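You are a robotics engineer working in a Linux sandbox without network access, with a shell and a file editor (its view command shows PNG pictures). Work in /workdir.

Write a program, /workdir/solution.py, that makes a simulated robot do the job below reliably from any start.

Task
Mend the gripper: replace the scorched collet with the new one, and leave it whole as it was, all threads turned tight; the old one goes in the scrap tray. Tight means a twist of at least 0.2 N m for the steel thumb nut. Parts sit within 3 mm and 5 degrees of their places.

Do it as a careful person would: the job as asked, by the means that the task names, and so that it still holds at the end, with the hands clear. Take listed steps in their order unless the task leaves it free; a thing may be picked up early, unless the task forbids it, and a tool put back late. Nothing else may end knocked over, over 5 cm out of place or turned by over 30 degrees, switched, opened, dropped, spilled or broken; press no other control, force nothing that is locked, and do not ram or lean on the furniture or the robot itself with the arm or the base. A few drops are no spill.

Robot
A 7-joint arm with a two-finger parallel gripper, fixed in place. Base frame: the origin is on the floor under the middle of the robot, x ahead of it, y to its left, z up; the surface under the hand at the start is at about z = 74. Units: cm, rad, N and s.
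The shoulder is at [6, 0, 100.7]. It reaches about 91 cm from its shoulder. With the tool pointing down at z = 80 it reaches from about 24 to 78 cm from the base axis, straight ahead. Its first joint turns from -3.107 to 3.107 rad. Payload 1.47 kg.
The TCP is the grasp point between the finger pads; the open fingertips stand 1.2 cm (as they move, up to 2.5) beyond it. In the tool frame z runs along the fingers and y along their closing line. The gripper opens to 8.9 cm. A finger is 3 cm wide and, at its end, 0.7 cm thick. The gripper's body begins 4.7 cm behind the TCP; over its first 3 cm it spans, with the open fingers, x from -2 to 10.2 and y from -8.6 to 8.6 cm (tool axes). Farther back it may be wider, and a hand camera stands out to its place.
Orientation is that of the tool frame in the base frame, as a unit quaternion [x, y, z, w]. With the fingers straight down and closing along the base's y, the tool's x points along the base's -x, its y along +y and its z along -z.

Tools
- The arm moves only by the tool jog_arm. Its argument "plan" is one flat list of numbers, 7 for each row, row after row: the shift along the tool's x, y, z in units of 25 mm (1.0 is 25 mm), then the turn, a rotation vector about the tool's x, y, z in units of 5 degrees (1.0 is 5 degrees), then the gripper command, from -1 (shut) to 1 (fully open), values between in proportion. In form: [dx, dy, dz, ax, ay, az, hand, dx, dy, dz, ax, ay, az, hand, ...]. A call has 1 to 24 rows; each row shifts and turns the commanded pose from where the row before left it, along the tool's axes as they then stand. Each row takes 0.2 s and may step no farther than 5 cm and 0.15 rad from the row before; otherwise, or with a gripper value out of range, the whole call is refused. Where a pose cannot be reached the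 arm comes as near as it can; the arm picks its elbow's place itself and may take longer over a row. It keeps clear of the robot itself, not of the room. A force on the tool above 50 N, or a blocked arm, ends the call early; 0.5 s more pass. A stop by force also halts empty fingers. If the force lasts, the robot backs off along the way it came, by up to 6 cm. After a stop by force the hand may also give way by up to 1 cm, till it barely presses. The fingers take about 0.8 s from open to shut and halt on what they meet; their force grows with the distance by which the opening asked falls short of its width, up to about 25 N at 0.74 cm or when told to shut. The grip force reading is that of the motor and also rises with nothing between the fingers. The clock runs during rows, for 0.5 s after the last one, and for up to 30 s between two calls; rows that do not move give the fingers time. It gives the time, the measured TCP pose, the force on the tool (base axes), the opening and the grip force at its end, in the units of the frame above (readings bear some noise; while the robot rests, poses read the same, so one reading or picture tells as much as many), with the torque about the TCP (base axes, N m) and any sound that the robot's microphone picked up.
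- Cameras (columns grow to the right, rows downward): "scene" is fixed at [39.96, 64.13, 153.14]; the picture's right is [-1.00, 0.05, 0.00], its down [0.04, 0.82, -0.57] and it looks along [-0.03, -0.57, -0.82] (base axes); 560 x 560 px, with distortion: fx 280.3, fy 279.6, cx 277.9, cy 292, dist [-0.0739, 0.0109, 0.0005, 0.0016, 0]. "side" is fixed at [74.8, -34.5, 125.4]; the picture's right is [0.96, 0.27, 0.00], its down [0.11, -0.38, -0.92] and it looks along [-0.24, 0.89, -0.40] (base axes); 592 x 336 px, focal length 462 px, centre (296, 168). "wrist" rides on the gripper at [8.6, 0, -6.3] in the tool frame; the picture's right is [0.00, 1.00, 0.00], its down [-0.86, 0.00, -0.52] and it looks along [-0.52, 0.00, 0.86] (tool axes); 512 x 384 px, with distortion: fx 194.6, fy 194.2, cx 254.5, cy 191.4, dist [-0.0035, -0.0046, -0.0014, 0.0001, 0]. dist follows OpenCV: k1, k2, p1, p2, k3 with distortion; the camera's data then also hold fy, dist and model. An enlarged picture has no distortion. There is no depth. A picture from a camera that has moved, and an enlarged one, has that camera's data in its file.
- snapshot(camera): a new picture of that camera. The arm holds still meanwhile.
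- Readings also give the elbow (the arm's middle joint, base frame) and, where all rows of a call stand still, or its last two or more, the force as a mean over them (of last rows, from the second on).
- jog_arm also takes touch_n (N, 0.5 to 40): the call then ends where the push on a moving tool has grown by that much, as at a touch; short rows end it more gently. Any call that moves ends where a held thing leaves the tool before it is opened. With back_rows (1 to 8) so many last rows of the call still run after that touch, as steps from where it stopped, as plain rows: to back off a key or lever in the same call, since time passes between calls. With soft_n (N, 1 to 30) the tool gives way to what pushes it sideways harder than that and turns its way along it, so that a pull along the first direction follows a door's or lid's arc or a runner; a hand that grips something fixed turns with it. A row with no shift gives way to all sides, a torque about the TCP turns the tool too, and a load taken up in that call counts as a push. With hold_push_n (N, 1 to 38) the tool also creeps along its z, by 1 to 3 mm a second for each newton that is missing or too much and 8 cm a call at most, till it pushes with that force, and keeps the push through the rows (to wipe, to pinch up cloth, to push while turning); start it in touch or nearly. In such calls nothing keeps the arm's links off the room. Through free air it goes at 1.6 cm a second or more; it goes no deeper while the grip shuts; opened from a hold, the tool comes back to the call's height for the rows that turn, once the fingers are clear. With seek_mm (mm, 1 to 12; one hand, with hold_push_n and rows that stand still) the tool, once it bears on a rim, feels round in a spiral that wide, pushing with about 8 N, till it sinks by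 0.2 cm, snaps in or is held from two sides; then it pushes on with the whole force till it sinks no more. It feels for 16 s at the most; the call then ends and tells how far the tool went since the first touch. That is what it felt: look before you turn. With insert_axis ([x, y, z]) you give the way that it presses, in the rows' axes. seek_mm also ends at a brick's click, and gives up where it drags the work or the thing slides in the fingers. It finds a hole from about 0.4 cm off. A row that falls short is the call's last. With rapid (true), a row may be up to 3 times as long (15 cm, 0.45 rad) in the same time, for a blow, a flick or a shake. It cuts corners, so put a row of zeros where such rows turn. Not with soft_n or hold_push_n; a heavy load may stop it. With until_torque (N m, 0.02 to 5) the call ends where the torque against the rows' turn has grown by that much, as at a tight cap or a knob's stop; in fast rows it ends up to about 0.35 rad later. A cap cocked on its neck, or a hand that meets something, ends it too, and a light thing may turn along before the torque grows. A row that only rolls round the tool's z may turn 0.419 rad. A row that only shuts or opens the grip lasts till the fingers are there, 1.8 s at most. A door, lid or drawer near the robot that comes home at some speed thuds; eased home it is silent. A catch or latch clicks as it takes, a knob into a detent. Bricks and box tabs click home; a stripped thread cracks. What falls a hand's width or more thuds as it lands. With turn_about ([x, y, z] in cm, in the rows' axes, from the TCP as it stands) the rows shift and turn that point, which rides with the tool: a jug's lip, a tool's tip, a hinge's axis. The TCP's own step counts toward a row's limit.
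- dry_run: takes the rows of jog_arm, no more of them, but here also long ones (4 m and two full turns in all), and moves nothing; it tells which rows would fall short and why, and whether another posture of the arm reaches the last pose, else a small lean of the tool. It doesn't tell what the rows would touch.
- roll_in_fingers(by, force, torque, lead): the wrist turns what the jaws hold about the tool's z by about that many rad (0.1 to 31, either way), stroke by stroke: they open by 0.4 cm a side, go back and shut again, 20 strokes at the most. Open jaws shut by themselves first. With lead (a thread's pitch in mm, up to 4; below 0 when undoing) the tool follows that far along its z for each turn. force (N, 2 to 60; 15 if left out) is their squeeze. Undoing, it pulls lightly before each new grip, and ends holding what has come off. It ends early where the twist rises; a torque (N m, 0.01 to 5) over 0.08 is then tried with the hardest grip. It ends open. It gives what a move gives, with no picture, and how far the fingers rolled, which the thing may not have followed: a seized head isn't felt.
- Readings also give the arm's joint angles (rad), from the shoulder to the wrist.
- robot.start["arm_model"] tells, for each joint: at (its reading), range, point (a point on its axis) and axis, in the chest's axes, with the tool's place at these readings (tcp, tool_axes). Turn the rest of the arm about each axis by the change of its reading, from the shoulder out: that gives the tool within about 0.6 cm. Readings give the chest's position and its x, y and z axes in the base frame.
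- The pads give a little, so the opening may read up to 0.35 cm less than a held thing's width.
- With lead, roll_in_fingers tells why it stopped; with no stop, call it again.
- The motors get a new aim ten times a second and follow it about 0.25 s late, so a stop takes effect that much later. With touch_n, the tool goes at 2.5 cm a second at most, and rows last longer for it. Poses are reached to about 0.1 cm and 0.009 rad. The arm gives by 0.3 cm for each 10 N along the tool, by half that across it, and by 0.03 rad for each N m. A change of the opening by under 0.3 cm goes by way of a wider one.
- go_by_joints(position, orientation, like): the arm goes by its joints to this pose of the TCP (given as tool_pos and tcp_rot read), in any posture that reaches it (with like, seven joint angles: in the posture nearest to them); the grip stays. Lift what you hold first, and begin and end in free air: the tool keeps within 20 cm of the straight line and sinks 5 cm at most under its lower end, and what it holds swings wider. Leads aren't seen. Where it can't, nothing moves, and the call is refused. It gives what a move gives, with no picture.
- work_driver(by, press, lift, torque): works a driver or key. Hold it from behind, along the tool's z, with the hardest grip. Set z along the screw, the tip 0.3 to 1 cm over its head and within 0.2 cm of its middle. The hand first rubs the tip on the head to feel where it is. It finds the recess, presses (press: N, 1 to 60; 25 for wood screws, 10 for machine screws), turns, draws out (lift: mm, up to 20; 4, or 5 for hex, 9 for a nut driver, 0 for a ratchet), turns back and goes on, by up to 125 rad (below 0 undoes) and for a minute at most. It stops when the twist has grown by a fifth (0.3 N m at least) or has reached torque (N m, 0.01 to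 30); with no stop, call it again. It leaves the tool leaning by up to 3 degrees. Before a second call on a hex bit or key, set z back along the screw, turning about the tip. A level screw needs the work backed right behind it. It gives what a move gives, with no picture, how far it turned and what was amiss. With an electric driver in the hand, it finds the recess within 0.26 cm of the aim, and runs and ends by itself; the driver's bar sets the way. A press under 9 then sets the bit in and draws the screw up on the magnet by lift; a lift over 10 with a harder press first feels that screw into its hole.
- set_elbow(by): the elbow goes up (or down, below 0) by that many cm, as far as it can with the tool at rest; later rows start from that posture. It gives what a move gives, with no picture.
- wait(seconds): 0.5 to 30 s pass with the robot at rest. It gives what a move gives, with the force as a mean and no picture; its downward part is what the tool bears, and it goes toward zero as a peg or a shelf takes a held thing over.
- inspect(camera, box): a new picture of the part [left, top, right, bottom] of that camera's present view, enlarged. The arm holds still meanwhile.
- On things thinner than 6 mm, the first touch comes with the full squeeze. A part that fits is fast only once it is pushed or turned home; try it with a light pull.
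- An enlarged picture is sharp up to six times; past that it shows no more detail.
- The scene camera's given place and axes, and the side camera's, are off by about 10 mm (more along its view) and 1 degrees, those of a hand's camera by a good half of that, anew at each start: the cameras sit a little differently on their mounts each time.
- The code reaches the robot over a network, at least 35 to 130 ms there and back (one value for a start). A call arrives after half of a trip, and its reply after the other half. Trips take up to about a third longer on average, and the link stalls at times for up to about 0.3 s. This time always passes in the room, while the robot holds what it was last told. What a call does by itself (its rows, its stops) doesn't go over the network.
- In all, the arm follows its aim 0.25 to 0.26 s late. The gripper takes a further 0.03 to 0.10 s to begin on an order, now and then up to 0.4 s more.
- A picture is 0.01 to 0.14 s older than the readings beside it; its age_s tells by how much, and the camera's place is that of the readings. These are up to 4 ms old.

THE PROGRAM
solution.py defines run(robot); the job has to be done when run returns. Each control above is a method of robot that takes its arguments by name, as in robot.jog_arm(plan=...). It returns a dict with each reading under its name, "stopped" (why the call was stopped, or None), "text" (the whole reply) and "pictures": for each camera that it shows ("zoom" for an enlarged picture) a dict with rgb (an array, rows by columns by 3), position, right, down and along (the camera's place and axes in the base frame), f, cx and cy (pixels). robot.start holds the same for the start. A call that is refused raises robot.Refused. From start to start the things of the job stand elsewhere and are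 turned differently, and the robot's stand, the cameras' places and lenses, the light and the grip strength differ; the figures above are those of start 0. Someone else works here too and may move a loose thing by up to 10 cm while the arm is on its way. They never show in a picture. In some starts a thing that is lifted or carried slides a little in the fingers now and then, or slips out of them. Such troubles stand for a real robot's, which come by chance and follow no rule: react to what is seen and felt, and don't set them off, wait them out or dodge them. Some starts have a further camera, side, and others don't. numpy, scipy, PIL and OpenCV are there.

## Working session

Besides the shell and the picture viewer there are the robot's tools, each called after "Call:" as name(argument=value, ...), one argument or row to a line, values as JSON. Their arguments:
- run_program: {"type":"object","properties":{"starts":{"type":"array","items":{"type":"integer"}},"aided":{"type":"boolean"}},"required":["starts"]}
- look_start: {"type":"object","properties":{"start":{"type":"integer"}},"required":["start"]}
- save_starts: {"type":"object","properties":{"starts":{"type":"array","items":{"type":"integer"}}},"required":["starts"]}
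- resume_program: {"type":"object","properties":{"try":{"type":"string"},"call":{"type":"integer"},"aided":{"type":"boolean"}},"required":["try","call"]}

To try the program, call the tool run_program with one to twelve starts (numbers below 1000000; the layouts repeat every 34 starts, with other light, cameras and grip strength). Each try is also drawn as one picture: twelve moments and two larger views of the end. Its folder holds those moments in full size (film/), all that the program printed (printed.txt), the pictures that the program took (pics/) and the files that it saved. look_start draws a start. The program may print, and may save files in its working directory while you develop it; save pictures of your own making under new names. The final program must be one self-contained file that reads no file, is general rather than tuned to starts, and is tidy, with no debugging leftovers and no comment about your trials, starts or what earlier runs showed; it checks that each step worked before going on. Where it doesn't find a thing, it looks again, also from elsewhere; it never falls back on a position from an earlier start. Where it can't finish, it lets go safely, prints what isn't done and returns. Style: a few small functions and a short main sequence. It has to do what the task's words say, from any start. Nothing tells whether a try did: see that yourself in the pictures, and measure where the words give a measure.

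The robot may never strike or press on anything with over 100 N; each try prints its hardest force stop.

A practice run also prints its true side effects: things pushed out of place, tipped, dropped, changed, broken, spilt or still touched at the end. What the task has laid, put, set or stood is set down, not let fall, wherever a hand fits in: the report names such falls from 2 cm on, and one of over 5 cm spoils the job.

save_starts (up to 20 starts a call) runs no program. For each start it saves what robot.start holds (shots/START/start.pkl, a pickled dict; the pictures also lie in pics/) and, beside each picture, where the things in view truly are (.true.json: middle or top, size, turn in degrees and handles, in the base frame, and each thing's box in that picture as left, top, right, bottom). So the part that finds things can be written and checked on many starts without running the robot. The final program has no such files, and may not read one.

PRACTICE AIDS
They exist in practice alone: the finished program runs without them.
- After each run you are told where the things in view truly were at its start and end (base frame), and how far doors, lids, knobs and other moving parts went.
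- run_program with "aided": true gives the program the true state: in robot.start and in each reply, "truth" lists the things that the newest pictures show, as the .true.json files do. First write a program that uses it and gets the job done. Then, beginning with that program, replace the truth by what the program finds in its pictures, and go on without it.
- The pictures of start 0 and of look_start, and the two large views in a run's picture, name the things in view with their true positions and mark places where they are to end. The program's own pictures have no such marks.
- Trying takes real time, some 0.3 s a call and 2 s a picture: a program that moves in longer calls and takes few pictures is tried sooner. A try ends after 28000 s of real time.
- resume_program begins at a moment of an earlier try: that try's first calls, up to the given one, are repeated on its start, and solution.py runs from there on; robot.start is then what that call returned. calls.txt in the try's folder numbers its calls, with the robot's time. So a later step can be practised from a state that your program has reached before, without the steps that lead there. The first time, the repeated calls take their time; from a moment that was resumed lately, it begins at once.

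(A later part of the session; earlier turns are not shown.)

```bash
cd /workdir && cat src/c_arm.py src/d_site.py
```

```text
# ---------------------------------------------------------------- moving

SHOULDER = np.array([6., 0., 100.7])
DOWN = pose(roll=np.pi)
LOOK = -0.54            # the tool's pitch at which the hand camera looks straight down
SWING = 2.4             # how far the wrist may turn either way
OPEN = 8.87
SAFE_Z, HIGH_Z = BENCH + 16, BENCH + 30


def polar(tool):
    """A tool pose as (azimuth, radius, z, yaw against the azimuth, pitch, roll)."""
    x, y, _ = tool[:3, 3] - SHOULDER
    yaw, pitch, roll = Rotation.from_matrix((tool @ DOWN)[:3, :3]).as_euler('ZYX')
    return np.array([np.arctan2(y, x), np.hypot(x, y), tool[2, 3], wrap(yaw - np.arctan2(y, x)), pitch, roll])


def tool_at(azimuth, radius, z, yaw=0., pitch=0., roll=0.):
    return pose(*SHOULDER[:2], z, azimuth) @ pose(radius, 0, 0, yaw, pitch, roll) @ DOWN


def reach_left(tool):
    """How much farther the arm could stretch at this pose."""
    wrist = apply(tool, np.array([0, 0, -24.7])) - SHOULDER
    along = wrist @ tool[:3, 2]
    return 64.9 - np.hypot(along, np.sqrt(wrist @ wrist - along ** 2) - 7.6)


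def fingertip(opening):
    """How far the fingertips stand beyond the TCP."""
    return np.sqrt(5.5 ** 2 - (opening / 2 - 0.89) ** 2) - 3


def hand_outline(opening):
    """Points on the underside of the hand: fingers, linkage, camera and wrist."""
    tip = fingertip(opening)
    fingers = [(x, side * (opening / 2 + out), tip - up)
               for x, side, (out, up) in product((-1.5, 0, 1.5), (-1, 1), ((0, 0), (0.7, 0), (2.5, 3.5)))]
    linkage = product((-2, 2), np.linspace(-8.6, 8.6, 9), [-4.7])
    camera = product(np.linspace(4, 10.2, 4), (-2, 2), [-4.7])
    return np.array([*fingers, *linkage, *camera, *ring(6, z=-8)[::3, 0]])


class Arm:
    """Moves the tool from its measured pose, and takes the hand camera's pictures."""

    def __init__(self, robot):
        self.robot, self.opening, self.lens = robot, OPEN, robot.start['pictures']['wrist']
        self.note(robot.start)
        camera = np.eye(4)
        camera[:3] = np.transpose([self.lens[key] for key in ('right', 'down', 'along', 'position')])
        self.mount = inv(self.tool) @ camera

    @property
    def z(self):
        return self.tool[2, 3]

    def note(self, reply):
        self.tool = pose(*reply['tool_pos'])
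        self.tool[:3, :3] = Rotation.from_quat(reply['tcp_rot']).as_matrix()
        self.width, self.force = reply['gripper_width'], np.array(reply['contact_force'])
        if self.opening == 0 and (self.width < 0.8 or 'left the tool' in str(reply['stopped'])):
            raise Missed('the fingers are empty')

    def follow(self, path, **stops):
        """Goes through a list of poses. False if a touch or a twist ended that early."""
        steps = [inv(a) @ b for a, b in zip([self.tool] + path, path)]
        rows = [[*step[:3, 3] / 2.5, *Rotation.from_matrix(step[:3, :3]).as_rotvec(degrees=True) / 5,
                 2 * self.opening / OPEN - 1] for step in steps]
        for first in range(0, len(rows), 24):
            reply = self.robot.jog_arm(plan=np.ravel(rows[first:first + 24]).round(5).tolist(), **stops)
            self.note(reply)
            if reply['stopped'] and not stops:
                raise Trouble(reply['stopped'])
            if reply['stopped']:
                return False
        return True

    def move(self, goal, step=3.5, rest=1, **stops):
        start = polar(self.tool)
        way = polar(goal) - start
        length = norm([way[0] * (start[1] + max(way[1], 0)), way[1], way[2]])
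        count = int(max(length / step, norm([way[0] + way[3], way[4], way[5]]) / 0.12)) + 1
        return self.follow([tool_at(*start + way * k / count) for k in range(1, count + 1)] + [goal] * rest, **stops)

    def travel(self, goal, rest=1):
        """Goes up, across and down again, over all that stands on the bench."""
        if self.z < SAFE_Z - 0.5:
            self.move(at_height(self.tool, SAFE_Z), rest=0)
        self.move(at_height(goal, max(goal[2, 3], SAFE_Z)), rest=rest)
        if goal[2, 3] < SAFE_Z - 0.5:
            self.move(goal)

    def settle(self, goal, within=0.04):
        for _ in range(6):
            self.move(goal)
            if apart(self.tool, goal) < within:
                return

    def feel(self, z, step=0.2):
        """Goes gently up or down to a height, giving way to rubbing. False if something stands in the way."""
        for _ in range(8):
            before = self.z
            if self.move(at_height(self.tool, z), step, touch_n=6):
                return True
            if abs(self.z - before) < 0.08:
                break
            if norm(self.force[:2]) > 2:
                self.move(pose(*self.force[:2] * 0.015) @ self.tool, rest=0)
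        return False

    def spin(self, angle, rate=0.4, rise=0., **stops):
        """Turns the tool about its own axis, clockwise from above."""
        count = int(abs(angle) / rate) + 1
        return self.follow([self.tool @ pose(z=-rise * k / count, yaw=angle * k / count)
                            for k in range(1, count + 1)], **stops)

    def jaws(self, opening):
        self.opening = opening
        self.follow([self.tool] * 2)

    def unfold(self, goal):
        """Goes to the first pose, with the elbow up and the wrist in the middle of its range."""
        start = polar(self.tool)
        self.move(tool_at(*start[:3], np.clip(start[3], -2.2, 2.2)))
        with suppress(self.robot.Refused):
            self.note(self.robot.go_by_joints(position=goal[:3, 3].tolist(), like=[polar(goal)[0], .2, 0, 1.2, 0, 1.2, 0],
                                              orientation=Rotation.from_matrix(goal[:3, :3]).as_quat().tolist()))

    def view(self, place, span):
        """A picture of all within span of a place."""
        seen = (inv(self.tool @ self.mount) @ place)[:3, 3]
        size = np.array(self.lens['rgb'].shape[1::-1])
        half = size * np.clip(self.lens['f'] * span / seen[2] / size[1], 0.1, 0.5)
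        middle = np.clip(self.lens['f'] * seen[:2] / seen[2] + size / 2, half, size - half)
        reply = self.robot.inspect(camera='wrist', box=[round(edge) for edge in (*middle - half, *middle + half)])
        return View(reply['pictures']['zoom'], self.tool, self.mount)

    def look(self, place, span, z=SAFE_Z + 1):
        """Takes the camera over a place, or as near as is safe, and takes a picture."""
        azimuth, radius = polar(place)[:2]
        self.travel(tool_at(azimuth, np.clip(radius - 8, 32, 66), z, pitch=LOOK), rest=3)
        return self.view(place, span)


# ---------------------------------------------------------------- the survey

def sight_fixture(arm, azimuth):
    """A rough frame of the gripper that is to be mended: on the bench under its middle, y away from the robot."""
    arm.move(tool_at(azimuth, 52, HIGH_Z, pitch=LOOK), rest=3)
    plane = tool_at(azimuth, 60, BENCH + COLLET_TOP) @ DOWN
    score, row = match(arm.view(plane, 35), COLLET_ROW, plane, (22, 30), np.arange(-np.pi, 0, 0.05), 0.2)[0]
    return at_height(row, BENCH) if score > 0.45 else None


def calibrate(arm, fixture):
    """Looks at the stack from many sides, and fits its frame together with the camera's place on the hand."""
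    views, first = [], []
    top = raised(fixture, COLLET_TOP)
    for yaw, pitch, along in ((0, LOOK, 0), (1.6, LOOK, 7), (1.6, 0, -7), (SWING, 0, 0),
                              (-1.6, LOOK, -7), (-1.6, 0, 7), (-SWING, 0, 0)):
        tool = turned_to(top @ pose(along), polar(top)[0] + yaw) @ pose(pitch=pitch) @ DOWN @ pose(-1.5, 0, -12)
        while reach_left(tool) < 1:
            tool = tool_at(*polar(tool) - [0, 0.5, 0, 0, 0, 0])
        arm.move(tool, rest=4)
        views.append(arm.view(top, 12))
        row = match(views[-1], COLLET_ROW, top, (1.7, 1.7), np.arange(-0.06, 0.061, 0.015), count=1)[0][1]
        first.append(inv(views[-1].camera) @ row)
    rims = np.vstack([COLLET_ROW.rims] + [NUT.rims + [[x, 0, NUT.size[2]], [0, 0, 0]] for x in STUDS])
    x, share = fit(views, rims, lambda x: [inv(view.camera @ pose(*x[:6])) @ top @ pose(*x[6:]) for view in views],
                   np.array([0.4, 0.4, 0.8, 0.01, 0.01, 0.01, 1, 1, 1, 0.05]), (8, 8, 5, 3, 2, 2), first)
    if share < 0.5:
        return None
    arm.mount = arm.mount @ pose(*x[:6])
    return fixture @ pose(*x[6:])


def find_fixture(arm):
    arm.unfold(tool_at(0.25, 52, HIGH_Z, pitch=LOOK))
    for azimuth in (0.25, 0.7, -0.2, -0.7, -1.2, 1.2):
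        rough = sight_fixture(arm, azimuth)
        fixture = None if rough is None else calibrate(arm, rough)
        if fixture is not None:
            return fixture
    raise Trouble("the gripper that is to be mended can't be found")


def scorched_pins(view, fixture):
    """The pins whose collets aren't yellow."""
    return [pin for pin in PINS if tint(view, NEW_COLLET, fixture @ pose(pin, 0, COLLET_TOP)) < 0.5]


class Bench:
    """A map of the free bench round the fixture."""
    STEP, CELLS = 0.5, np.array([90, 70])

    def __init__(self, views, fixture):
        self.fixture = fixture
        free = np.any([colours(*view.flat(fixture, self.CELLS, self.STEP))['bench'] for view in views], 0)
        self.free = cv2.medianBlur(free.astype(np.uint8), 3)
        self.bulky = cv2.morphologyEx(1 - self.free, cv2.MORPH_OPEN, cv2.getStructuringElement(cv2.MORPH_ELLIPSE, (31, 31)))
        self.x, self.y = np.meshgrid(*[np.arange(-n, n + 1) * self.STEP for n in self.CELLS])
        radius = norm(apply(fixture, np.dstack([self.x, self.y, 0 * self.x]))[..., :2] - SHOULDER[:2], axis=2)
        self.handy = (radius > 36) & (radius < 62) & (abs(self.x) < 36)
        self.free[(abs(self.x) < 15) & (self.y > -11)] = 0

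    def reserve(self, kind):
        """The roomiest place that is left for a part."""
        room = cv2.distanceTransform(self.free, cv2.DIST_L2, 5) * self.STEP
        room = cv2.erode(room, np.ones((1, int((kind.size[0] - kind.size[1]) / self.STEP) + 1))) * self.handy
        if room.max() < kind.size[1] / 2 + 2:
            raise Trouble(f'there is no room on the bench for the {kind.name}')
        x, y = self.x.flat[room.argmax()], self.y.flat[room.argmax()]
        self.free[(abs(self.x - x) < kind.size[0] / 2) & (abs(self.y - y) < kind.size[1] / 2)] = 0
        return self.fixture @ pose(x, y, kind.size[2])

    def crowding(self, points):
        """The share of the points that lie over something bulky."""
        cells = apply(inv(self.fixture), points)[:, :2] / self.STEP + self.CELLS
        column, row = np.clip(cells, 0, 2 * self.CELLS).astype(int).T
        return self.bulky[row, column].mean()
```

```bash
cd /workdir && cat src/e_job.py; cat w/dev.py; cat w/h.py; cat w/sh.py; ls w runs
```

```text
# ---------------------------------------------------------------- the job

def grasp_pose(kind, place, pitch=0.):
    tips = kind.grip + 1.5 * abs(np.sin(pitch)) - kind.size[2]
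    return place @ pose(z=tips, pitch=pitch) @ DOWN @ pose(z=-fingertip(kind.size[1]))


def opening_for(kind):
    return kind.size[1] + 1.4


class Job:
    def __init__(self, robot):
        self.arm = Arm(robot)
        self.held = self.grip = None      # the part in the hand, and its pose in the tool's frame

    # ------------------------------------------------------------ finding

    def part(self, kind, x, top):
        """A part of the stack. Its frames are turned as the hand will be that takes it."""
        home, spot = self.fixture @ pose(x, 0, top), self.bench.reserve(kind)
        if polar(spot)[3] < -np.pi / 2:
            home, spot = home @ pose(yaw=np.pi), spot @ pose(yaw=np.pi)
        if kind is NUT:
            home = turned_to(home, polar(home)[0] - SWING)
        return Part(kind, home, home, turned_to(spot, polar(spot)[0]) if kind.round else spot)

    def boxes(self, but):
        """The fixture and all loose things but one, as (top, size)."""
        return [(raised(self.fixture, 1.2), (23, 10.4)), (raised(self.fixture, COLLET_TOP), (20.5, 4.8))] + [
            (self.fixture @ pose(x, 0, COLLET_TOP + NUT.size[2]), NUT.size) for x in STUDS] + [
            (part.place, part.kind.size) for part in self.parts if part not in (but, self.held)]

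    def vacant(self, part, place):
        foot = raised(place, -part.kind.size[2])[None, :3, 3]
        return all(gap(foot, top, size)[0] > 0 for top, size in self.boxes(part) if size != TRAY.size)

    def guesses(self, part):
        """Where a loose thing may be: where it was last, then what looks like it from ever farther spots."""
        last = at_height(part.place, self.fixture[2, 3] + part.kind.size[2])
        spots = [at_height(self.fixture @ pose(x, y), last[2, 3]) for x, y in product((-36, -18, 0, 18, 36), (-22, -6, 10))]
        yield last
        for spot in [last] + sorted(spots, key=lambda spot: apart(spot, last)):
            view = self.arm.look(spot, 16 + part.kind.size[0] / 2)
            yield from (place for place in candidates(view, part.kind, spot, 16) if self.vacant(part, place))

    def find(self, part):
        for guess in self.guesses(part):
            place = recognise(self.arm.look(guess, 4 + part.kind.size[0] / 2), part.kind, guess)
            if place is not None and self.vacant(part, place):
                turn = wrap(2 * (heading(place) - heading(part.place))) / 2
                part.place = turned_to(place, heading(part.place) + turn)
                return
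        raise Trouble(f"the {part.kind.name} can't be found")

    # ------------------------------------------------------------ taking

    def best_grasp(self, part):
        """The grasp of a loose part that is within reach and keeps the hand clear; upright if that can be."""
        kind, boxes, outline = part.kind, self.boxes(part), hand_outline(opening_for(part.kind))

        def merit(tool):
            points = apply(tool, outline)
            yaw, pitch = abs(polar(tool)[3:5])
            return (2 * min(1.5, reach_left(tool), reach_left(at_height(tool, SAFE_Z)))
                    + min(1.2, *(gap(points, *box).min() for box in boxes)) - 2 * self.bench.crowding(points)
                    - 0.3 * (pitch > 0.01) - 0.3 * pitch - 0.02 * yaw - 9 * (yaw > SWING) - 0.1 * apart(tool, part.place))

        if kind.round:
            return max((grasp_pose(kind, turned_to(part.place, polar(part.place)[0] + yaw), pitch)
                        for yaw, pitch in product(np.arange(-2.2, 2.3, 0.2), np.arange(0, -1, -0.15))), key=merit)
        return max((grasp_pose(kind, part.place @ pose(x)) for x in (0, -2, 2)), key=merit)

    def take(self, part):
        """Grips a part, undoes it if need be, and lifts it clear."""
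        arm, kind, loose = self.arm, part.kind, part.place is not part.home
        if loose:
            self.find(part)
        grasp = self.best_grasp(part) if loose else grasp_pose(kind, part.home)
        arm.jaws(opening_for(kind))
        above = raised(grasp, kind.size[2] + 0.6)
        arm.travel(above)
        arm.settle(above, 0.08)
        if not arm.feel(grasp[2, 3], 0.3):
            raise Missed(f'something is in the way at the {kind.name}')
        if loose:
            place = recognise(arm.view(part.place, kind.size[0]), kind, part.place, 0.5, 0.5)
            if place is None:
                raise Missed(f'the {kind.name} is no longer there')
            part.place = place
        arm.jaws(0)
        if abs(arm.width - kind.size[1]) > 0.35:
            raise Missed(f'the {kind.name} is gripped badly')
        x, _, z = (inv(arm.tool) @ part.place)[:3, 3]
        self.held, self.grip = part, pose(x, 0, z) @ DOWN @ pose(pitch=-polar(grasp)[4])
        if kind is NUT and not loose:
            self.unscrew()
        if not arm.feel(SAFE_Z, 0.4):
            raise Missed(f"the {kind.name} doesn't come free")

    def release(self, place):
        self.held.place = place
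        self.arm.jaws(opening_for(self.held.kind))
        self.held = None
        self.arm.move(at_height(self.arm.tool, SAFE_Z), 2, rest=0)

    def carry(self, part, put):
        """Takes a part and puts it somewhere, beginning anew when it is missed or lost."""
        for _ in range(8):
            try:
                self.take(part)
                if abs(polar(self.arm.tool)[4]) < 0.05 or put != self.seat:
                    return put()
                self.park()
            except Missed as trouble:
                self.recover(part, trouble)
        raise Trouble(f"the {part.kind.name} couldn't be moved")

    def recover(self, part, trouble):
        arm = self.arm
        if self.held:
            part.place = turned_to(arm.tool @ self.grip, heading(part.place))
        self.held = None
        arm.jaws(opening_for(part.kind))
        arm.feel(max(arm.z, SAFE_Z), 0.5)
        if apart(part.place, part.home) < 3 and in_place(arm.look(part.home, part.kind.size[0] + 3), part.kind, part.home):
            part.place = part.home

    # ------------------------------------------------------------ putting

    def set_down(self, place):
        goal = place @ inv(self.grip)
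        self.arm.travel(raised(goal, 4.5))
        self.arm.feel(goal[2, 3] + 0.8, 0.5)
        if self.arm.feel(goal[2, 3] - 1.5, 0.12) or self.arm.z > goal[2, 3] + 1.5:
            raise Trouble(f"the {self.held.kind.name} can't be set down")
        self.release(at_height(turned_to(self.arm.tool @ self.grip, heading(place)), place[2, 3]))

    def park(self):
        self.set_down(self.held.spot)

    def scrap(self):
        self.find(self.tray)
        floor = raised(self.tray.place, TRAY_FLOOR - TRAY.size[2] + self.held.kind.size[2])
        self.set_down(turned_to(floor, polar(floor)[0]))

    def gauge(self):
        """Measures how the part lies between the fingers."""
        kind, guess = self.held.kind, self.arm.tool @ self.grip
        self.grip = inv(self.arm.tool) @ measure(self.arm.view(guess, kind.size[0] / 2 + 1.5), kind, guess)

    def seat(self):
        """Slides the held part down its pin or studs."""
        arm, part = self.arm, self.held
        place = part.home @ (pose(z=THREAD, yaw=2 * SWING) if part.kind is NUT else pose())
        entry = at_height(place, self.fixture[2, 3] + (PIN_TOP if part is self.new else STUD_TOP) + part.kind.size[2] + 0.3)
        arm.travel(at_height(place @ inv(self.grip), SAFE_Z))
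        for x, y in ((0, 0), (0, 0), (.15, 0), (-.15, 0), (0, .15), (0, -.15), (.3, 0), (-.3, 0)):
            self.gauge()
            arm.settle(entry @ pose(x, y) @ inv(self.grip))
            depth = (place @ inv(self.grip))[2, 3]
            arm.feel(depth - 0.4)
            if arm.z < depth + 0.3:
                break
            arm.feel(SAFE_Z, 0.4)
        else:
            self.park()
            raise Missed(f"the {part.kind.name} doesn't go home")
        if part.kind is NUT:
            self.run_down()
        self.release(part.home)

    # ------------------------------------------------------------ the nuts

    def turn_nut(self, angle, rate=0.4, lead=LEAD, **stops):
        """Turns the gripped nut, with a new grip first if the wrist needs one. False if it resists."""
        arm = self.arm
        yaw = polar(arm.tool)[3]
        if abs(yaw - angle) > SWING + 0.2:
            arm.jaws(opening_for(NUT))
            arm.spin(yaw - np.sign(angle) * SWING)
            arm.jaws(0)
        return arm.spin(angle, rate, -angle * lead / (2 * np.pi), **stops)

    def unscrew(self):
        for _ in range(20):
            self.turn_nut(-2 * SWING)
            z = self.arm.z
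            if self.arm.move(raised(self.arm.tool, 0.9), 0.15, touch_n=6):
                return
            self.arm.move(at_height(self.arm.tool, z))
        raise Trouble("a thumb nut doesn't come off")

    def run_down(self):
        """Screws the gripped nut down till it bears, then eases it so that it doesn't tilt the stack."""
        if all(self.turn_nut(2 * SWING, 0.33, until_torque=0.22) for _ in range(14)):
            raise Trouble("a thumb nut doesn't go down its thread")
        self.turn_nut(-SWING)

    def tighten(self, nut, torque):
        arm = self.arm
        grasp = grasp_pose(NUT, nut.home @ pose(yaw=2 * SWING))
        arm.travel(raised(grasp, 2))
        arm.settle(raised(grasp, 2))
        arm.feel(grasp[2, 3] + 0.05)
        arm.jaws(0)
        if all(self.turn_nut(SWING, 0.11, 0, until_torque=torque) for _ in range(8)):
            raise Trouble("a thumb nut doesn't get tight")
        if torque >= TIGHT:
            self.turn_nut(1.2, 0.1, 0)
        arm.jaws(opening_for(NUT))

    # ------------------------------------------------------------ the steps

    def survey(self):
        """Finds the gripper, its scorched collet, the new one and the tray, and room for the parts."""
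        arm = self.arm
        self.fixture = find_fixture(arm)
        views = [arm.look(self.fixture @ pose(x, y), 50, HIGH_Z) for x, y in ((-22, -14), (22, -14), (0, 0))]
        self.bench = Bench(views, self.fixture)
        pins = scorched_pins(arm.look(raised(self.fixture, COLLET_TOP), 9, HIGH_Z - 8), self.fixture)
        if len(pins) != 1:
            raise Trouble(f'{len(pins)} collets look scorched')
        keeper, stripper = self.part(KEEPER, 0, KEEPER_TOP), self.part(STRIPPER, 0, COLLET_TOP)
        self.nuts = [self.part(NUT, x, COLLET_TOP + NUT.size[2]) for x in STUDS]
        spacers = [self.part(SPACER, x, KEEPER_TOP + SPACER.size[2]) for x in STUDS]
        self.stack = [keeper, *spacers, stripper, *self.nuts]
        self.new = self.part(NEW_COLLET, pins[0], COLLET_TOP)
        self.old = Part(OLD_COLLET, self.new.home, self.new.home, self.new.spot)
        self.tray = Part(TRAY, self.fixture)
        self.parts = [*self.stack, self.old, self.new, self.tray]
        for part in (self.new, self.tray):
            plane = raised(self.fixture, part.kind.size[2])
            seen = (place for view in views[::-1] for place in candidates(view, part.kind, plane, 36))
            part.place = next((place for place in seen if self.vacant(part, place)), self.fixture)
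            self.find(part)

    def take_apart(self):
        """Takes the stack apart."""
        for part in self.stack[::-1]:
            self.carry(part, self.park)

    def change_collet(self):
        """Puts the scorched collet in the tray and the new one in its place."""
        self.carry(self.old, self.scrap)
        self.carry(self.new, self.seat)

    def put_together(self):
        """Puts the stack together."""
        for part in self.stack:
            self.carry(part, self.seat)

    def tighten_nuts(self):
        """Tightens the nuts, in turn."""
        for torque, nut in product((0.2, TIGHT, TIGHT), self.nuts):
            self.tighten(nut, torque)

    def check(self):
        """Sees that all is in its place."""
        view = self.arm.look(raised(self.fixture, COLLET_TOP), 12, HIGH_Z - 8)
        if scorched_pins(view, self.fixture) or not all(in_place(view, part.kind, part.home) for part in (self.new, *self.stack[-3:])):
            raise Trouble("the gripper doesn't look whole")

    def withdraw(self):
        """Sets down what the hand holds, and takes the hand clear."""
        with suppress(Trouble):
            if self.held and self.arm.feel(SAFE_Z):
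                self.park()
        self.arm.jaws(max(self.arm.width + 1.4, self.arm.opening) if self.arm.width < 7 else OPEN)
        self.arm.move(at_height(self.arm.tool, SAFE_Z + 4))
        self.arm.move(tool_at(polar(self.arm.tool)[0], 45, HIGH_Z))


def run(robot):
    job = Job(robot)
    steps = [job.survey, job.take_apart, job.change_collet, job.put_together, job.tighten_nuts, job.check]
    try:
        while steps:
            steps[0]()
            steps.pop(0)
    except (Trouble, robot.Refused) as trouble:
        print(f'Stopped: {trouble}. Not done: {", ".join(step.__name__.replace("_", " ") for step in steps)}.')
    with suppress(Trouble, robot.Refused):
        job.withdraw()


# ================================================================ DEV LOGGING
import pickle, time, traceback
np.set_printoptions(suppress=True, precision=2, linewidth=200)
_LOG = None; _SHOTS = []; _T = {'t': 0, 'truth': []}
def log(*a):
    global _LOG
    if _LOG is None: _LOG = open('log.txt', 'w')
    print(*a, file=_LOG, flush=True)
def _p(f):
    if f is None or not isinstance(f, np.ndarray) or f.shape != (4, 4): return getattr(getattr(f, 'kind', f), 'name', getattr(f, '__name__', f)) if not isinstance(f, View) else 'view'
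    up = f if f[2, 2] > 0 else f @ DOWN
    return '%s%s' % (f[:3, 3], Rotation.from_matrix(up[:3, :3]).as_euler('ZYX', degrees=True).round(1))
_note = Arm.note
def _note2(self, r):
    _T['t'] = r['t']
    try: _note(self, r)
    finally:
        ex = {k: v for k, v in r.items() if k not in ('text', 'pictures', 'truth', 'chest position', 'chest axes', 't', 'tool_pos', 'tcp_rot', 'contact_force', 'torque', 'gripper_width', 'grasp_force', 'joint angles', 'elbow', "joints allow a turn about the tool's z of", 'mean force', 'arm_model') and v}
        log('     .', r['t'], _p(self.tool), 'F', r['contact_force'], 'Tz', r['torque'][2], 'w', r['gripper_width'], r['grasp_force'], 'q3', r['joint angles'][2], 'q7', r['joint angles'][6], 'ez', r['elbow'][2], str(ex)[:130] if ex else '')
Arm.note = _note2
_view = Arm.view
def _view2(self, place, span):
    robot = self.robot
    class R:
        def inspect(s, **k):
            r = robot.inspect(**k); _T['truth'] = r.get('truth', [])
            pic = dict(r['pictures']['zoom']); pic['png'] = cv2.imencode('.png', pic.pop('rgb'))[1]
            _SHOTS.append(dict(pic=pic, tool=self.tool, mount=self.mount, place=place, truth=_T['truth'], t=_T['t'], tag=traceback.extract_stack()[-4].name + '<' + traceback.extract_stack()[-5].name))
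            log('   shot', len(_SHOTS) - 1, k['box']); return r
    self.robot = R()
    try: return _view(self, place, span)
    finally: self.robot = robot
Arm.view = _view2
def _truth(kind, place):
    c = [t for t in _T['truth'] if t['name'] == kind.name and 'centre' in t]
    if not c or place is None: return 'truth %s' % [(t['centre'], t['yaw'], t['tilt']) for t in c]
    t = min(c, key=lambda t: norm(t['centre'][:2] - place[:2, 3]))
    return 'ERR %s yaw %s tilt %s' % (raised(place, 0)[:3, 3] - place[:3, 2] * kind.size[2] / 2 - t['centre'], t['yaw'], t['tilt'])
def _wrap(owner, name, ind, extra=None):
    f = owner[name] if isinstance(owner, dict) else getattr(owner, name)
    def g(*a, **k):
        args = [_p(x) for x in a if not isinstance(x, (Job, Arm, View, Bench))]
        if not extra: log(ind + name.upper(), _T['t'], *args)
        t0 = time.process_time()
        try: r = f(*a, **k)
        except Exception as e:
            log(ind + name.upper(), 'RAISED', repr(e)); raise
        if extra: log(ind + name, *args, '->', extra(a, r), '(%.1fs)' % (time.process_time() - t0))
        return r
    g.__name__ = name
    owner.__setitem__(name, g) if isinstance(owner, dict) else setattr(owner, name, g)
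G = globals()
for n in ('survey', 'take_apart', 'change_collet', 'put_together', 'tighten_nuts', 'check', 'withdraw', 'carry', 'recover', 'tighten'): _wrap(Job, n, '')
for n in ('find', 'take', 'seat', 'set_down', 'scrap', 'unscrew', 'run_down', 'release'): _wrap(Job, n, ' ')
_wrap(Job, 'best_grasp', '  ', lambda a, r: '%s polar %s reach %.1f' % (_p(r), polar(r), reach_left(r)))
_wrap(Bench, 'reserve', '  ', lambda a, r: '%s local %s' % (_p(r), (inv(a[0].fixture) @ r)[:2, 3]))
_wrap(Arm, 'feel', '   ', lambda a, r: '%s z %.2f' % (r, a[0].z))
_wrap(Arm, 'settle', '   ', lambda a, r: 'off %s' % ((a[0].tool - a[1])[:3, 3]))
_wrap(G, 'calibrate', ' ', lambda a, r: '%s %s' % (_p(r), _truth(STRIPPER, None)))
_wrap(G, 'fit', '     ', lambda a, r: '%s %.2f' % (r[0].round(3).tolist(), r[1]))
_fit = G['fit']
_wrap(G, 'recognise', '  ', lambda a, r: '%s %s' % (_p(r), _truth(a[1], r)))
_wrap(G, 'measure', '  ', lambda a, r: 'moved %s %s' % (_p(inv(a[2]) @ r), _truth(a[1], r)))
_wrap(G, 'in_place', '  ', lambda a, r: '%s %s' % (r, _truth(a[1], a[2])))
_wrap(G, 'candidates', '   ', lambda a, r: [_p(x) for x in r])
_wrap(G, 'tint', '   ', lambda a, r: '%.2f' % r)
_p0 = _p
def _p(f):
    if callable(f) or isinstance(f, (list, tuple)) or (isinstance(f, np.ndarray) and f.shape != (4, 4)): return getattr(f, '__name__', '')
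    return _p0(f)
_run = run
def run(robot):
    try: _run(robot)
    except Exception:
        log(traceback.format_exc()); raise
    finally: pickle.dump(_SHOTS, open('shots.pkl', 'wb'))
import pickle,glob,time,sys,re
exec(open('/workdir/w/clean.py').read())
np.set_printoptions(suppress=True,precision=2,linewidth=170)
def shots(run):
    S=pickle.load(open(f'/workdir/runs/{run}/shots.pkl','rb'))
    for s in S: s['pic']['rgb']=cv2.imdecode(s['pic']['png'],1)
    return S
def V(s): return View(s['pic'],s['tool'],s['mount'])
def fixture_of(run):
    l=[l for l in open(f'/workdir/runs/{run}/log.txt') if l.startswith(' calibrate')][-1].split('->')[1]
    n=[float(x) for x in re.findall(r'-?\d+\.?\d*',l)[:4]]
    return pose(*n[:3],np.radians(n[3]))
def sheet(ims,cols,out='/workdir/w/m.png'):
    ims=list(ims)
    while len(ims)%cols: ims.append(ims[0]*0)
    cv2.imwrite(out,np.vstack([np.hstack(ims[i:i+cols]) for i in range(0,len(ims),cols)]))
def tile(s,txt,sc=1):
    im=cv2.resize(np.ascontiguousarray(s['pic']['rgb'][...,::-1]),(int(512*sc),int(384*sc)),interpolation=cv2.INTER_AREA); cv2.putText(im,txt,(3,14),0,0.45,(0,255,255),1); return im
def overlay(s,kind,place,txt='',sc=1):
    v=V(s); im=np.ascontiguousarray(s['pic']['rgb'][...,::-1])
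    for p in v.pixels(apply(inv(v.camera)@place,kind.rims[:,0])): cv2.circle(im,(int(p[0]*16),int(p[1]*16)),14,(0,0,255),-1,cv2.LINE_AA,4)
    im=cv2.resize(im,(int(512*sc),int(384*sc)),interpolation=cv2.INTER_AREA); cv2.putText(im,txt,(3,14),0,0.45,(0,255,255),1); return im
exec(open('/workdir/w/h.py').read())
S=shots(sys.argv[1]); idx=eval(sys.argv[4]) if len(sys.argv)>4 else range(len(S))
sheet([tile(S[i],f"{i} {S[i]['tag']}",float(sys.argv[3])) for i in idx],int(sys.argv[2]))
runs:
003_start0
004_start0
005_start0
006_start0
007_start0
007_start5
008_start5
009_start5
010_start1
010_start2
010_start3
010_start4
010_start6
010_start7
011_start1
011_start2
012_start2
012_start4
012_start7
013_start1
013_start2
013_start4
013_start6
013_start8
013_start9
014_start1
014_start2
014_start4
014_start6
014_start8
014_start9

w:
aided.py
cal010.pkl
clean.py
dev.py
exp_t.py
exp_t2.py
h.py
lib.py
m.png
m2.png
m_0.png
m_5.png
m_scene.png
m_side.png
m_wrist.png
mont.py
ms.py
ov.py
sh.py
summ.py
t1.py
t10.py
t11.py
t12.py
t2.py
t3.py
t4.py
t5.py
t6.py
t7.py
t8.py
t9.py
vis0.py
vis1.py
```

```bash
cd /workdir && grep -v '^     \.' runs/014_start2/log.txt | cut -c1-220 | head -220; ls runs/014_start2; nproc; free -g
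```

```text
SURVEY 0.0
   shot 0 [0, 0, 512, 384]
   shot 1 [97, 41, 415, 279]
   shot 2 [110, 0, 433, 243]
   shot 3 [137, 113, 410, 317]
   shot 4 [96, 35, 418, 277]
   shot 5 [73, 0, 392, 239]
   shot 6 [139, 111, 410, 314]
   shot 7 [96, 36, 419, 279]
     fit   <lambda>    -> [0.433, -0.373, 0.543, -0.004, -0.001, -0.006, 0.458, -0.402, 0.039, 0.004] 0.89 (0.1s)
 calibrate [63.97 29.25 74.  ][-45.4  -0.   -0. ] -> [64.   28.64 74.04][-45.1  -0.   -0. ] truth [] (2.2s)
   shot 8 [0, 0, 512, 384]
   shot 9 [0, 0, 512, 384]
   shot 10 [0, 0, 512, 384]
   shot 11 [141, 78, 360, 242]
   tint new collet [60.19 32.47 83.84][-45.1  -0.   -0. ] -> 1.00 (0.0s)
   tint new collet [62.73 29.92 83.84][-45.1  -0.   -0. ] -> 0.00 (0.0s)
   tint new collet [65.27 27.37 83.84][-45.1  -0.   -0. ] -> 1.00 (0.0s)
   tint new collet [67.81 24.82 83.84][-45.1  -0.   -0. ] -> 1.00 (0.0s)
  reserve keeper plate -> [67.47 -6.01 74.84][-45.1  -0.   -0. ] local [ 27. -22.] (0.0s)
  reserve stripper plate -> [31.12 29.76 74.84][-45.1  -0.   -0. ] local [-24.  -22.5] (0.0s)
  reserve thumb nut -> [46.65 14.18 75.49][-45.1  -0.   -0. ] local [ -2.  -22.5] (0.0s)
  reserve thumb nut -> [51.94  5.33 75.49][-45.1  -0.   -0. ] local [  8. -25.] (0.0s)
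  reserve spacer -> [39.62 34.7  76.04][-45.1  -0.   -0. ] local [-21.5 -13. ] (0.0s)
  reserve spacer -> [55.13 12.75 76.04][-45.1  -0.   -0. ] local [  5.  -17.5] (0.0s)
  reserve new collet -> [46.31 22.31 78.04][-45.1  -0.   -0. ] local [ -8. -17.] (0.0s)
   candidates new collet [64.   28.64 78.04][-45.1  -0.   -0. ] 36 -> ['[66.12 27.37 78.04][-45.1  -0.   -0. ]', '[69.16 24.32 78.04][-45.1  -0.   -0. ]', '[81.81 22.81 78.04][-45.1  -0.   -0. ]', '[60.05 33.46 78.04][-4
 FIND 57.9 new collet
   shot 12 [193, 68, 316, 160]
   candidates new collet [81.81 22.81 78.04][-45.1  -0.   -0. ] 2.0 0.1 -> ['[81.6  22.74 78.04][-45.1  -0.   -0. ]', '[80.32 22.32 78.04][-45.1  -0.   -0. ]'] (0.0s)
     fit   <lambda>   -> [0.061, 0.089, -0.003, 0.0, 0.0, 0.0] 0.83 (0.0s)
  recognise new collet [81.81 22.81 78.04][-45.1  -0.   -0. ] -> [81.7  22.76 78.04][-45.1  -0.   -0. ] ERR [ 0.   -0.04  0.04] yaw -35.0 tilt 0 (0.0s)
   candidates scrap tray [64.   28.64 77.04][-45.1  -0.   -0. ] 36 -> ['[41.41 47.92 77.04][-31.5  -0.   -0. ]'] (14.5s)
 FIND 63.0 scrap tray
   shot 13 [134, 74, 368, 250]
   candidates scrap tray [41.41 47.92 77.04][-31.5  -0.   -0. ] 2.0 0.1 -> ['[41.24 48.02 77.04][-30.7  -0.   -0. ]'] (0.1s)
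     fit   <lambda>   -> [0.074, 0.036, -0.037, -0.006, 0.0, 0.0] 0.88 (0.0s)
  recognise scrap tray [41.41 47.92 77.04][-31.5  -0.   -0. ] -> [41.32 48.02 77.  ][-31.  -0.  -0.] ERR [ 0.02 -0.08  0.  ] yaw -31.0 tilt 0 (0.1s)
TAKE_APART 81.4
CARRY 81.4 thumb nut park
 TAKE 81.4 thumb nut
   settle [70.21 22.41 88.52][-118.3    0.    -0. ] 0.08 -> off [0.07 0.03 0.07] (0.0s)
   feel 86.46978645175312 0.3 -> True z 86.40 (0.0s)
 UNSCREW 95.8
   feel 90.0 0.4 -> True z 90.06 (0.0s)
 SET_DOWN 186.0 [51.94  5.33 75.49][6.6 0.  0. ]
   feel 77.42017137444783 0.5 -> True z 77.27 (0.0s)
   feel 75.12017137444784 0.12 -> False z 76.58 (0.0s)
 RELEASE 198.9 [51.86  5.29 75.49][6.6 0.  0. ]
CARRY 202.1 thumb nut park
 TAKE 202.1 thumb nut
   settle [57.79 34.88 88.52][-103.6    0.     0. ] 0.08 -> off [-0.05 -0.02  0.01] (0.0s)
   feel 86.46978645175312 0.3 -> True z 86.45 (0.0s)
 UNSCREW 216.9
   feel 90.0 0.4 -> True z 90.06 (0.0s)
 SET_DOWN 302.1 [46.65 14.18 75.49][19.2  0.   0. ]
   feel 77.45901698206694 0.5 -> True z 77.64 (0.0s)
   feel 75.15901698206694 0.12 -> False z 76.54 (0.0s)
 RELEASE 315.8 [46.56 14.1  75.49][19.2  0.   0. ]
CARRY 319.2 stripper plate park
 TAKE 319.2 stripper plate
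   settle [64.   28.64 86.83][134.9   0.    0. ] 0.08 -> off [ 0.02  0.02 -0.05] (0.0s)
   feel 85.42771424803645 0.3 -> True z 85.40 (0.0s)
   feel 90.0 0.4 -> True z 89.95 (0.0s)
 SET_DOWN 334.7 [31.12 29.76 74.84][134.9   0.    0. ]
   feel 77.23974421698615 0.5 -> True z 77.16 (0.0s)
   feel 74.93974421698616 0.12 -> False z 76.43 (0.0s)
 RELEASE 345.4 [31.28 30.01 74.84][134.9   0.    0. ]
CARRY 348.6 spacer park
 TAKE 348.6 spacer
   settle [70.21 22.41 86.44][-45.1   0.   -0. ] 0.08 -> off [ 0.01  0.03 -0.02] (0.0s)
   feel 83.83832016041515 0.3 -> True z 83.62 (0.0s)
   feel 90.0 0.4 -> True z 90.13 (0.0s)
 SET_DOWN 367.0 [55.13 12.75 76.04][14.5  0.   0. ]
   feel 77.41930462071348 0.5 -> True z 77.74 (0.0s)
   feel 75.11930462071348 0.12 -> False z 76.60 (0.0s)
 RELEASE 378.0 [55.21 12.84 76.04][14.5  0.   0. ]
CARRY 381.4 spacer park
 TAKE 381.4 spacer
   settle [57.79 34.88 86.44][134.9   0.    0. ] 0.08 -> off [-0.05  0.01 -0.08] (0.0s)
   feel 83.83832016041515 0.3 -> True z 83.85 (0.0s)
   feel 90.0 0.4 -> True z 90.01 (0.0s)
 SET_DOWN 398.0 [39.62 34.7  76.04][45.9  0.   0. ]
   feel 77.65923928745566 0.5 -> True z 77.75 (0.0s)
   feel 75.35923928745567 0.12 -> False z 76.87 (0.0s)
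 RELEASE 409.3 [39.82 34.76 76.04][45.9  0.   0. ]
CARRY 412.7 keeper plate park
 TAKE 412.7 keeper plate
   settle [64.   28.64 84.03][-45.1   0.   -0. ] 0.08 -> off [ 0.05 -0.01  0.06] (0.0s)
   feel 82.62771424803645 0.3 -> True z 82.67 (0.0s)
   feel 90.0 0.4 -> True z 89.97 (0.0s)
 SET_DOWN 428.2 [67.47 -6.01 74.84][-45.1  -0.   -0. ]
   feel 77.30052124284417 0.5 -> True z 76.89 (0.0s)
   feel 75.00052124284417 0.12 -> False z 76.48 (0.0s)
 RELEASE 438.8 [67.33 -5.96 74.84][-45.1   0.    0. ]
CHANGE_COLLET 442.2
CARRY 442.2 scorched collet scrap
 TAKE 442.2 scorched collet
   settle [62.73 29.92 88.22][-45.1   0.   -0. ] 0.08 -> off [ 0.04 -0.04  0.02] (0.0s)
   feel 83.62375346561494 0.3 -> True z 83.46 (0.0s)
   feel 90.0 0.4 -> True z 90.06 (0.0s)
 SCRAP 459.4
 FIND 459.4 scrap tray
   shot 14 [138, 75, 372, 250]
   candidates scrap tray [41.32 48.02 77.04][-31.   0.   0.] 2.0 0.1 -> ['[41.32 48.02 77.04][-30.1   0.    0. ]'] (0.1s)
     fit   <lambda>   -> [-0.028, 0.006, -0.035, -0.013, 0.0, 0.0] 0.89 (0.0s)
  recognise scrap tray [41.32 48.02 77.04][-31.   0.   0.] -> [41.3  48.04 77.  ][-30.9   0.    0. ] ERR [ 0.   -0.06  0.  ] yaw -31.0 tilt 0 (0.1s)
 SET_DOWN 463.8 [41.3  48.04 78.4 ][53.7  0.   0. ]
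   feel 78.85445281234762 0.5 -> True z 78.92 (0.0s)
   feel 76.55445281234762 0.12 -> False z 78.11 (0.0s)
 RELEASE 474.2 [41.31 48.12 78.4 ][53.7  0.   0. ]
CARRY 477.2 new collet seat
 TAKE 477.2 new collet
 FIND 477.2 new collet
   shot 15 [193, 70, 318, 163]
   candidates new collet [81.7  22.76 78.04][-45.1   0.    0. ] 2.0 0.1 -> ['[81.77 22.83 78.04][-45.1   0.    0. ]', '[80.5  22.27 78.04][-45.1   0.    0. ]'] (0.0s)
     fit   <lambda>   -> [-0.006, -0.056, -0.003, 0.0, 0.0, 0.0] 0.86 (0.0s)
  recognise new collet [81.7  22.76 78.04][-45.1   0.    0. ] -> [81.73 22.8  78.04][-45.1   0.    0. ] ERR [ 0.03 -0.    0.04] yaw -35.0 tilt 0 (0.0s)
  best_grasp new collet -> [81.19 20.92 78.06][ 74.  -51.6  -0. ] polar [ 0.27 78.05 78.06  1.02 -0.9  -0.  ] reach 1.8 (0.3s)
   settle [81.19 20.92 82.66][ 74.  -51.6  -0. ] 0.08 -> off [ 0.04 -0.    0.07] (0.0s)
   feel 78.055674692994 0.3 -> True z 78.05 (0.0s)
   shot 16 [184, 191, 317, 291]
   candidates new collet [81.73 22.8  78.04][-45.1   0.    0. ] 0.5 0.1 -> ['[81.73 22.8  78.04][-45.1   0.    0. ]'] (0.0s)
     fit   <lambda>   -> [0.01, -0.016, -0.005, 0.0, 0.0, 0.0] 0.74 (0.0s)
  recognise new collet [81.73 22.8  78.04][-45.1   0.    0. ] 0.5 0.5 -> [81.73 22.78 78.03][-45.1   0.    0. ] ERR [ 0.03 -0.02  0.03] yaw -35.0 tilt 0 (0.0s)
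   feel 90.0 0.4 -> True z 89.93 (0.0s)
 SET_DOWN 503.5 [46.31 22.31 78.04][29.  0.  0.]
   feel 78.86910778752856 0.5 -> True z 78.76 (0.0s)
   feel 76.56910778752857 0.12 -> False z 78.09 (0.0s)
 RELEASE 515.3 [46.48 22.4  78.04][29.  0.  0.]
 TAKE 518.3 new collet
 FIND 518.3 new collet
   shot 17 [193, 116, 316, 208]
   candidates new collet [46.48 22.4  78.04][29.  0.  0.] 2.0 0.1 -> ['[46.48 22.4  78.04][29.  0.  0.]'] (0.0s)
     fit   <lambda>   -> [0.07, -0.02, -0.005, 0.0, 0.0, 0.0] 0.87 (0.0s)
  recognise new collet [46.48 22.4  78.04][29.  0.  0.] -> [46.55 22.42 78.03][29.  0.  0.] ERR [0.05 0.02 0.03] yaw -78.0 tilt 0 (0.0s)
  best_grasp new collet -> [46.55 22.42 77.82][28.9  0.  -0. ] polar [ 0.51 46.33 77.82  0.    0.   -0.  ] reach 26.1 (0.2s)
   settle [46.55 22.42 82.42][28.9  0.  -0. ] 0.08 -> off [ 0.02 -0.01 -0.06] (0.0s)
   feel 77.81858076885587 0.3 -> True z 77.79 (0.0s)
   shot 18 [171, 234, 318, 344]
   candidates new collet [46.55 22.42 78.03][29.  0.  0.] 0.5 0.1 -> ['[46.55 22.42 78.03][29.  0.  0.]'] (0.0s)
     fit   <lambda>   -> [0.03, 0.013, -0.022, 0.0, 0.0, 0.0] 0.66 (0.0s)
  recognise new collet [46.55 22.42 78.03][29.  0.  0.] 0.5 0.5 -> [46.57 22.44 78.01][29.  0.  0.] ERR [0.07 0.04 0.01] yaw -78.0 tilt 0 (0.0s)
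   feel 90.0 0.4 -> True z 89.92 (0.0s)
 SEAT 539.0
   shot 19 [168, 229, 326, 347]
     fit   <lambda>   -> [-0.081, 0.005, -0.039, 0.0, 0.005, -0.001] 0.99 (0.0s)
     fit   <lambda>   -> [-0.02, -0.001, -0.0, -0.0, -0.0, -0.0] 0.97 (0.0s)
  measure new collet [62.56 30.   90.29][-44.9  -0.    0.5] -> moved [-0.02 -0.   -0.  ][-0. -0. -0.] ERR [ 0.06  0.02 -0.01] yaw -152.0 tilt 1 (0.5s)
   settle [62.73 29.92 85.43][-45.1   0.    0. ] -> off [ 0.02 -0.01  0.02] (0.0s)
   feel 83.2275367943272 -> True z 83.60 (0.0s)
 RELEASE 549.8 [62.73 29.92 83.84][-45.1  -0.   -0. ]
PUT_TOGETHER 553.0
CARRY 553.0 keeper plate seat
 TAKE 553.0 keeper plate
 FIND 553.0 keeper plate
   shot 20 [110, 58, 395, 272]
   candidates keeper plate [67.33 -5.96 74.84][-45.1   0.    0. ] 2.0 0.1 -> ['[67.33 -5.96 74.84][-45.2   0.    0. ]'] (0.2s)
     fit   <lambda>   -> [0.021, -0.008, -0.011, 0.004, 0.0, 0.0] 0.86 (0.0s)
  recognise keeper plate [67.33 -5.96 74.84][-45.1   0.    0. ] -> [67.34 -5.98 74.83][-45.   0.   0.] truth [] (0.2s)
  best_grasp keeper plate -> [67.34 -5.98 76.42][-45.   0.  -0.] polar [-0.1  61.63 76.42 -0.69  0.   -0.  ] reach 10.9 (0.0s)
   settle [67.34 -5.98 77.82][-45.   0.  -0.] 0.08 -> off [-0.02  0.06 -0.06] (0.0s)
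   feel 76.4162798632399 0.3 -> True z 76.51 (0.0s)
   shot 21 [0, 0, 512, 384]
   candidates keeper plate [67.34 -5.98 74.83][-45.   0.   0.] 0.5 0.1 -> ['[67.34 -5.98 74.83][-45.2   0.    0. ]'] (0.2s)
     fit   <lambda>   -> [-0.032, 0.042, -0.029, 0.005, 0.0, 0.0] 0.88 (0.0s)
  recognise keeper plate [67.34 -5.98 74.83][-45.   0.   0.] 0.5 0.5 -> [67.34 -5.93 74.8 ][-44.9   0.    0. ] truth [] (0.2s)
   feel 90.0 0.4 -> True z 90.17 (0.0s)
 SEAT 576.9
   shot 22 [0, 0, 512, 384]
     fit   <lambda>   -> [0.051, 0.017, -0.02, 0.001, 0.003, 0.0] 0.86 (0.0s)
     fit   <lambda>   -> [-0.056, 0.018, -0.0, 0.001, 0.0, 0.0] 0.83 (0.0s)
  measure keeper plate [64.05 28.62 88.46][-45.   -0.1   0.3] -> moved [-0.06  0.02 -0.  ][0.1 0.  0. ] truth [] (1.6s)
   settle [63.89 28.73 87.96][-45.2  -0.   -0. ] -> off [ 0.03 -0.   -0.  ] (0.0s)
   feel 82.36073375927315 -> False z 82.75 (0.0s)
 RELEASE 595.4 [64.   28.64 81.04][-45.1  -0.   -0. ]
CARRY 598.0 spacer seat
 TAKE 598.0 spacer
 FIND 598.0 spacer
   shot 23 [203, 124, 306, 202]
   candidates spacer [39.82 34.76 76.04][45.9  0.   0. ] 2.0 0.1 -> ['[39.82 34.62 76.04][45.9  0.   0. ]'] (0.0s)
     fit   <lambda>   -> [-0.001, -0.054, 0.004, 0.0, 0.0, 0.0] 0.53 (0.0s)
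  recognise spacer [39.82 34.76 76.04][45.9  0.   0. ] -> None truth [] (0.0s)
   shot 24 [73, 28, 432, 297]
   candidates spacer [39.82 34.76 76.04][45.9  0.   0. ] 16 -> ['[39.82 34.62 76.04][45.9  0.   0. ]', '[35.07 26.55 76.04][45.9  0.   0. ]', '[28.45 33.52 76.04][45.9  0.   0. ]', '[32.84 28.99 76.04][45.9  0.   0. ]', 
   shot 25 [201, 125, 304, 201]
   candidates spacer [39.82 34.62 76.04][45.9  0.   0. ] 2.0 0.1 -> ['[39.82 34.62 76.04][45.9  0.   0. ]'] (0.0s)
     fit   <lambda>   -> [0.024, -0.054, 0.004, 0.0, 0.0, 0.0] 0.57 (0.0s)
  recognise spacer [39.82 34.62 76.04][45.9  0.   0. ] -> None truth [] (0.0s)
   shot 26 [74, 29, 431, 297]
   candidates spacer [47.05 37.16 76.04][-45.1  -0.   -0. ] 16 -> ['[39.83 34.63 76.04][-45.1  -0.   -0. ]', '[35.71 27.14 76.04][-45.1  -0.   -0. ]', '[41.03 34.7  76.04][-45.1  -0.   -0. ]', '[30.77 31.53 76.04][-45.1 
   shot 27 [202, 124, 305, 202]
   candidates spacer [39.83 34.63 76.04][-45.1  -0.   -0. ] 2.0 0.1 -> ['[39.83 34.63 76.04][-45.1  -0.   -0. ]'] (0.0s)
     fit   <lambda>   -> [0.02, -0.019, 0.003, 0.0, 0.0, 0.0] 0.58 (0.0s)
  recognise spacer [39.83 34.63 76.04][-45.1  -0.   -0. ] -> None truth [] (0.0s)
   shot 28 [202, 124, 305, 201]
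   candidates spacer [41.03 34.7  76.04][-45.1  -0.   -0. ] 2.0 0.1 -> ['[39.83 34.63 76.04][-45.1  -0.   -0. ]'] (0.0s)
     fit   <lambda>   -> [0.03, 0.013, 0.004, 0.0, 0.0, 0.0] 0.54 (0.0s)
  recognise spacer [41.03 34.7  76.04][-45.1  -0.   -0. ] -> None truth [] (0.0s)
   shot 29 [74, 33, 431, 301]
   candidates spacer [35.71 25.87 76.04][-45.1  -0.   -0. ] 16 -> ['[39.83 34.63 76.04][-45.1  -0.   -0. ]', '[34.86 25.87 76.04][-45.1  -0.   -0. ]', '[30.49 30.54 76.04][-45.1  -0.   -0. ]', '[27.66 32.95 76.04][-45.1 
   shot 30 [201, 123, 303, 200]
   candidates spacer [39.83 34.63 76.04][-45.1  -0.   -0. ] 2.0 0.1 -> ['[39.76 34.56 76.04][-45.1  -0.   -0. ]'] (0.0s)
     fit   <lambda>   -> [0.023, 0.071, 0.004, 0.0, 0.0, 0.0] 0.55 (0.0s)
  recognise spacer [39.83 34.63 76.04][-45.1  -0.   -0. ] -> None truth [] (0.0s)
   shot 31 [202, 124, 306, 202]
   candidates spacer [40.48 42.33 76.04][-45.1  -0.   -0. ] 2.0 0.1 -> [] (0.0s)
  recognise spacer [40.48 42.33 76.04][-45.1  -0.   -0. ] -> None truth [] (0.0s)
   shot 32 [73, 28, 434, 299]
   candidates spacer [34.34 49.91 76.04][-45.1  -0.   -0. ] 16 -> ['[39.76 34.7  76.04][-45.1  -0.   -0. ]', '[38.98 35.48 76.04][-45.1  -0.   -0. ]', '[27.81 34.93 76.04][-45.1  -0.   -0. ]', '[30.49 32.52 76.04][-45.1 
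   shot 33 [202, 124, 304, 201]
   candidates spacer [39.76 34.7  76.04][-45.1  -0.   -0. ] 2.0 0.1 -> ['[39.83 34.63 76.04][-45.1  -0.   -0. ]'] (0.0s)
     fit   <lambda>   -> [0.02, -0.019, 0.003, 0.0, 0.0, 0.0] 0.62 (0.0s)
  recognise spacer [39.76 34.7  76.04][-45.1  -0.   -0. ] -> None truth [] (0.0s)
   shot 34 [201, 124, 303, 201]
   candidates spacer [38.98 35.48 76.04][-45.1  -0.   -0. ] 2.0 0.1 -> ['[39.83 34.63 76.04][-45.1  -0.   -0. ]'] (0.0s)
     fit   <lambda>   -> [0.061, -0.005, 0.004, 0.0, 0.0, 0.0] 0.59 (0.0s)
  recognise spacer [38.98 35.48 76.04][-45.1  -0.   -0. ] -> None truth [] (0.0s)
   shot 35 [72, 25, 434, 297]
   candidates spacer [23.01 38.62 76.04][-45.1  -0.   -0. ] 16 -> ['[39.76 34.56 76.04][-45.1  -0.   -0. ]', '[26.96 33.94 76.04][-45.1  -0.   -0. ]', '[31.83 29.2  76.04][-45.1  -0.   -0. ]', '[29.5  31.54 76.04][-45.1 
calls.txt
film
film.png
log.txt
pics
printed.txt
shots.pkl
solution.py
2
               total        used        free      shared  buff/cache   available
Mem:               3           0           3           0           0           3
Swap:              0           0           0
```

```bash
cd /workdir && python3 w/sh.py 014_start2 6 0.6 "range(0,42)"; cat w/t12.py
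```

```text
exec(open('/workdir/w/h.py').read())
from scipy.optimize import least_squares
rims=np.vstack([COLLET_ROW.rims]+[NUT.rims+[[x,0,NUT.size[2]],[0,0,0]] for x in STUDS])
for k in (1,2,4,6,8,9):
    run=f'014_start{k}'; S=shots(run); top=raised(fixture_of(run),COLLET_TOP); M=S[8]['mount']
    vs=[View(s['pic'],s['tool'],M) for s in S[1:8]]
    E=[v.edges(inv(v.camera)@top,rims,2) for v in vs]
    def res(x,mask):
        x=x*mask; out=[]
        r=rims[:,0]+rims[:,1]*np.repeat(x[[11,12]*4+[13,14]*2],36)[:,None]; r[288:,2]+=x[15]
        for v,(e,a,w) in zip(vs,E):
            p=apply(inv(v.camera@pose(*x[:6]))@top@pose(*x[6:10]),r); q=p[:,:2]/p[:,2:]
            q=q*(1+x[10]+x[16]*(q**2).sum(1,keepdims=True))*[1,1+x[17]]
            out.append(((v.focus*q+v.centre-e)*a).sum(1)*np.sqrt(w))
        return np.r_[np.concatenate(out),x*.01]
    for name,mask in (('base',[1]*10+[0]*8),('f',[1]*11+[0]*7),('geo',[1]*10+[0]+[1]*5+[0,0]),('f+geo',[1]*16+[0,0]),('all',[1]*18)):
        o=least_squares(res,np.zeros(18),args=(np.array(mask),),loss='cauchy',f_scale=.5); x=o.x*mask
        # effect on in-hand x
        def hand(x):
            p=apply(inv(M@pose(*x[:6])),np.array([0,0,.5])); q=p[:2]/p[2]; return q*(1+x[10]+x[16]*(q@q))*[1,1+x[17]]
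        J=(apply(inv(M),np.array([.01,0,.5])));J=(J[1]/J[2]-hand(x*0)[1])/.01
        print(k,name,'cost %.0f'%o.cost,'dx %.3f'%(-(hand(x)-hand(x*0))[1]/J),np.round(x,3).tolist())
```

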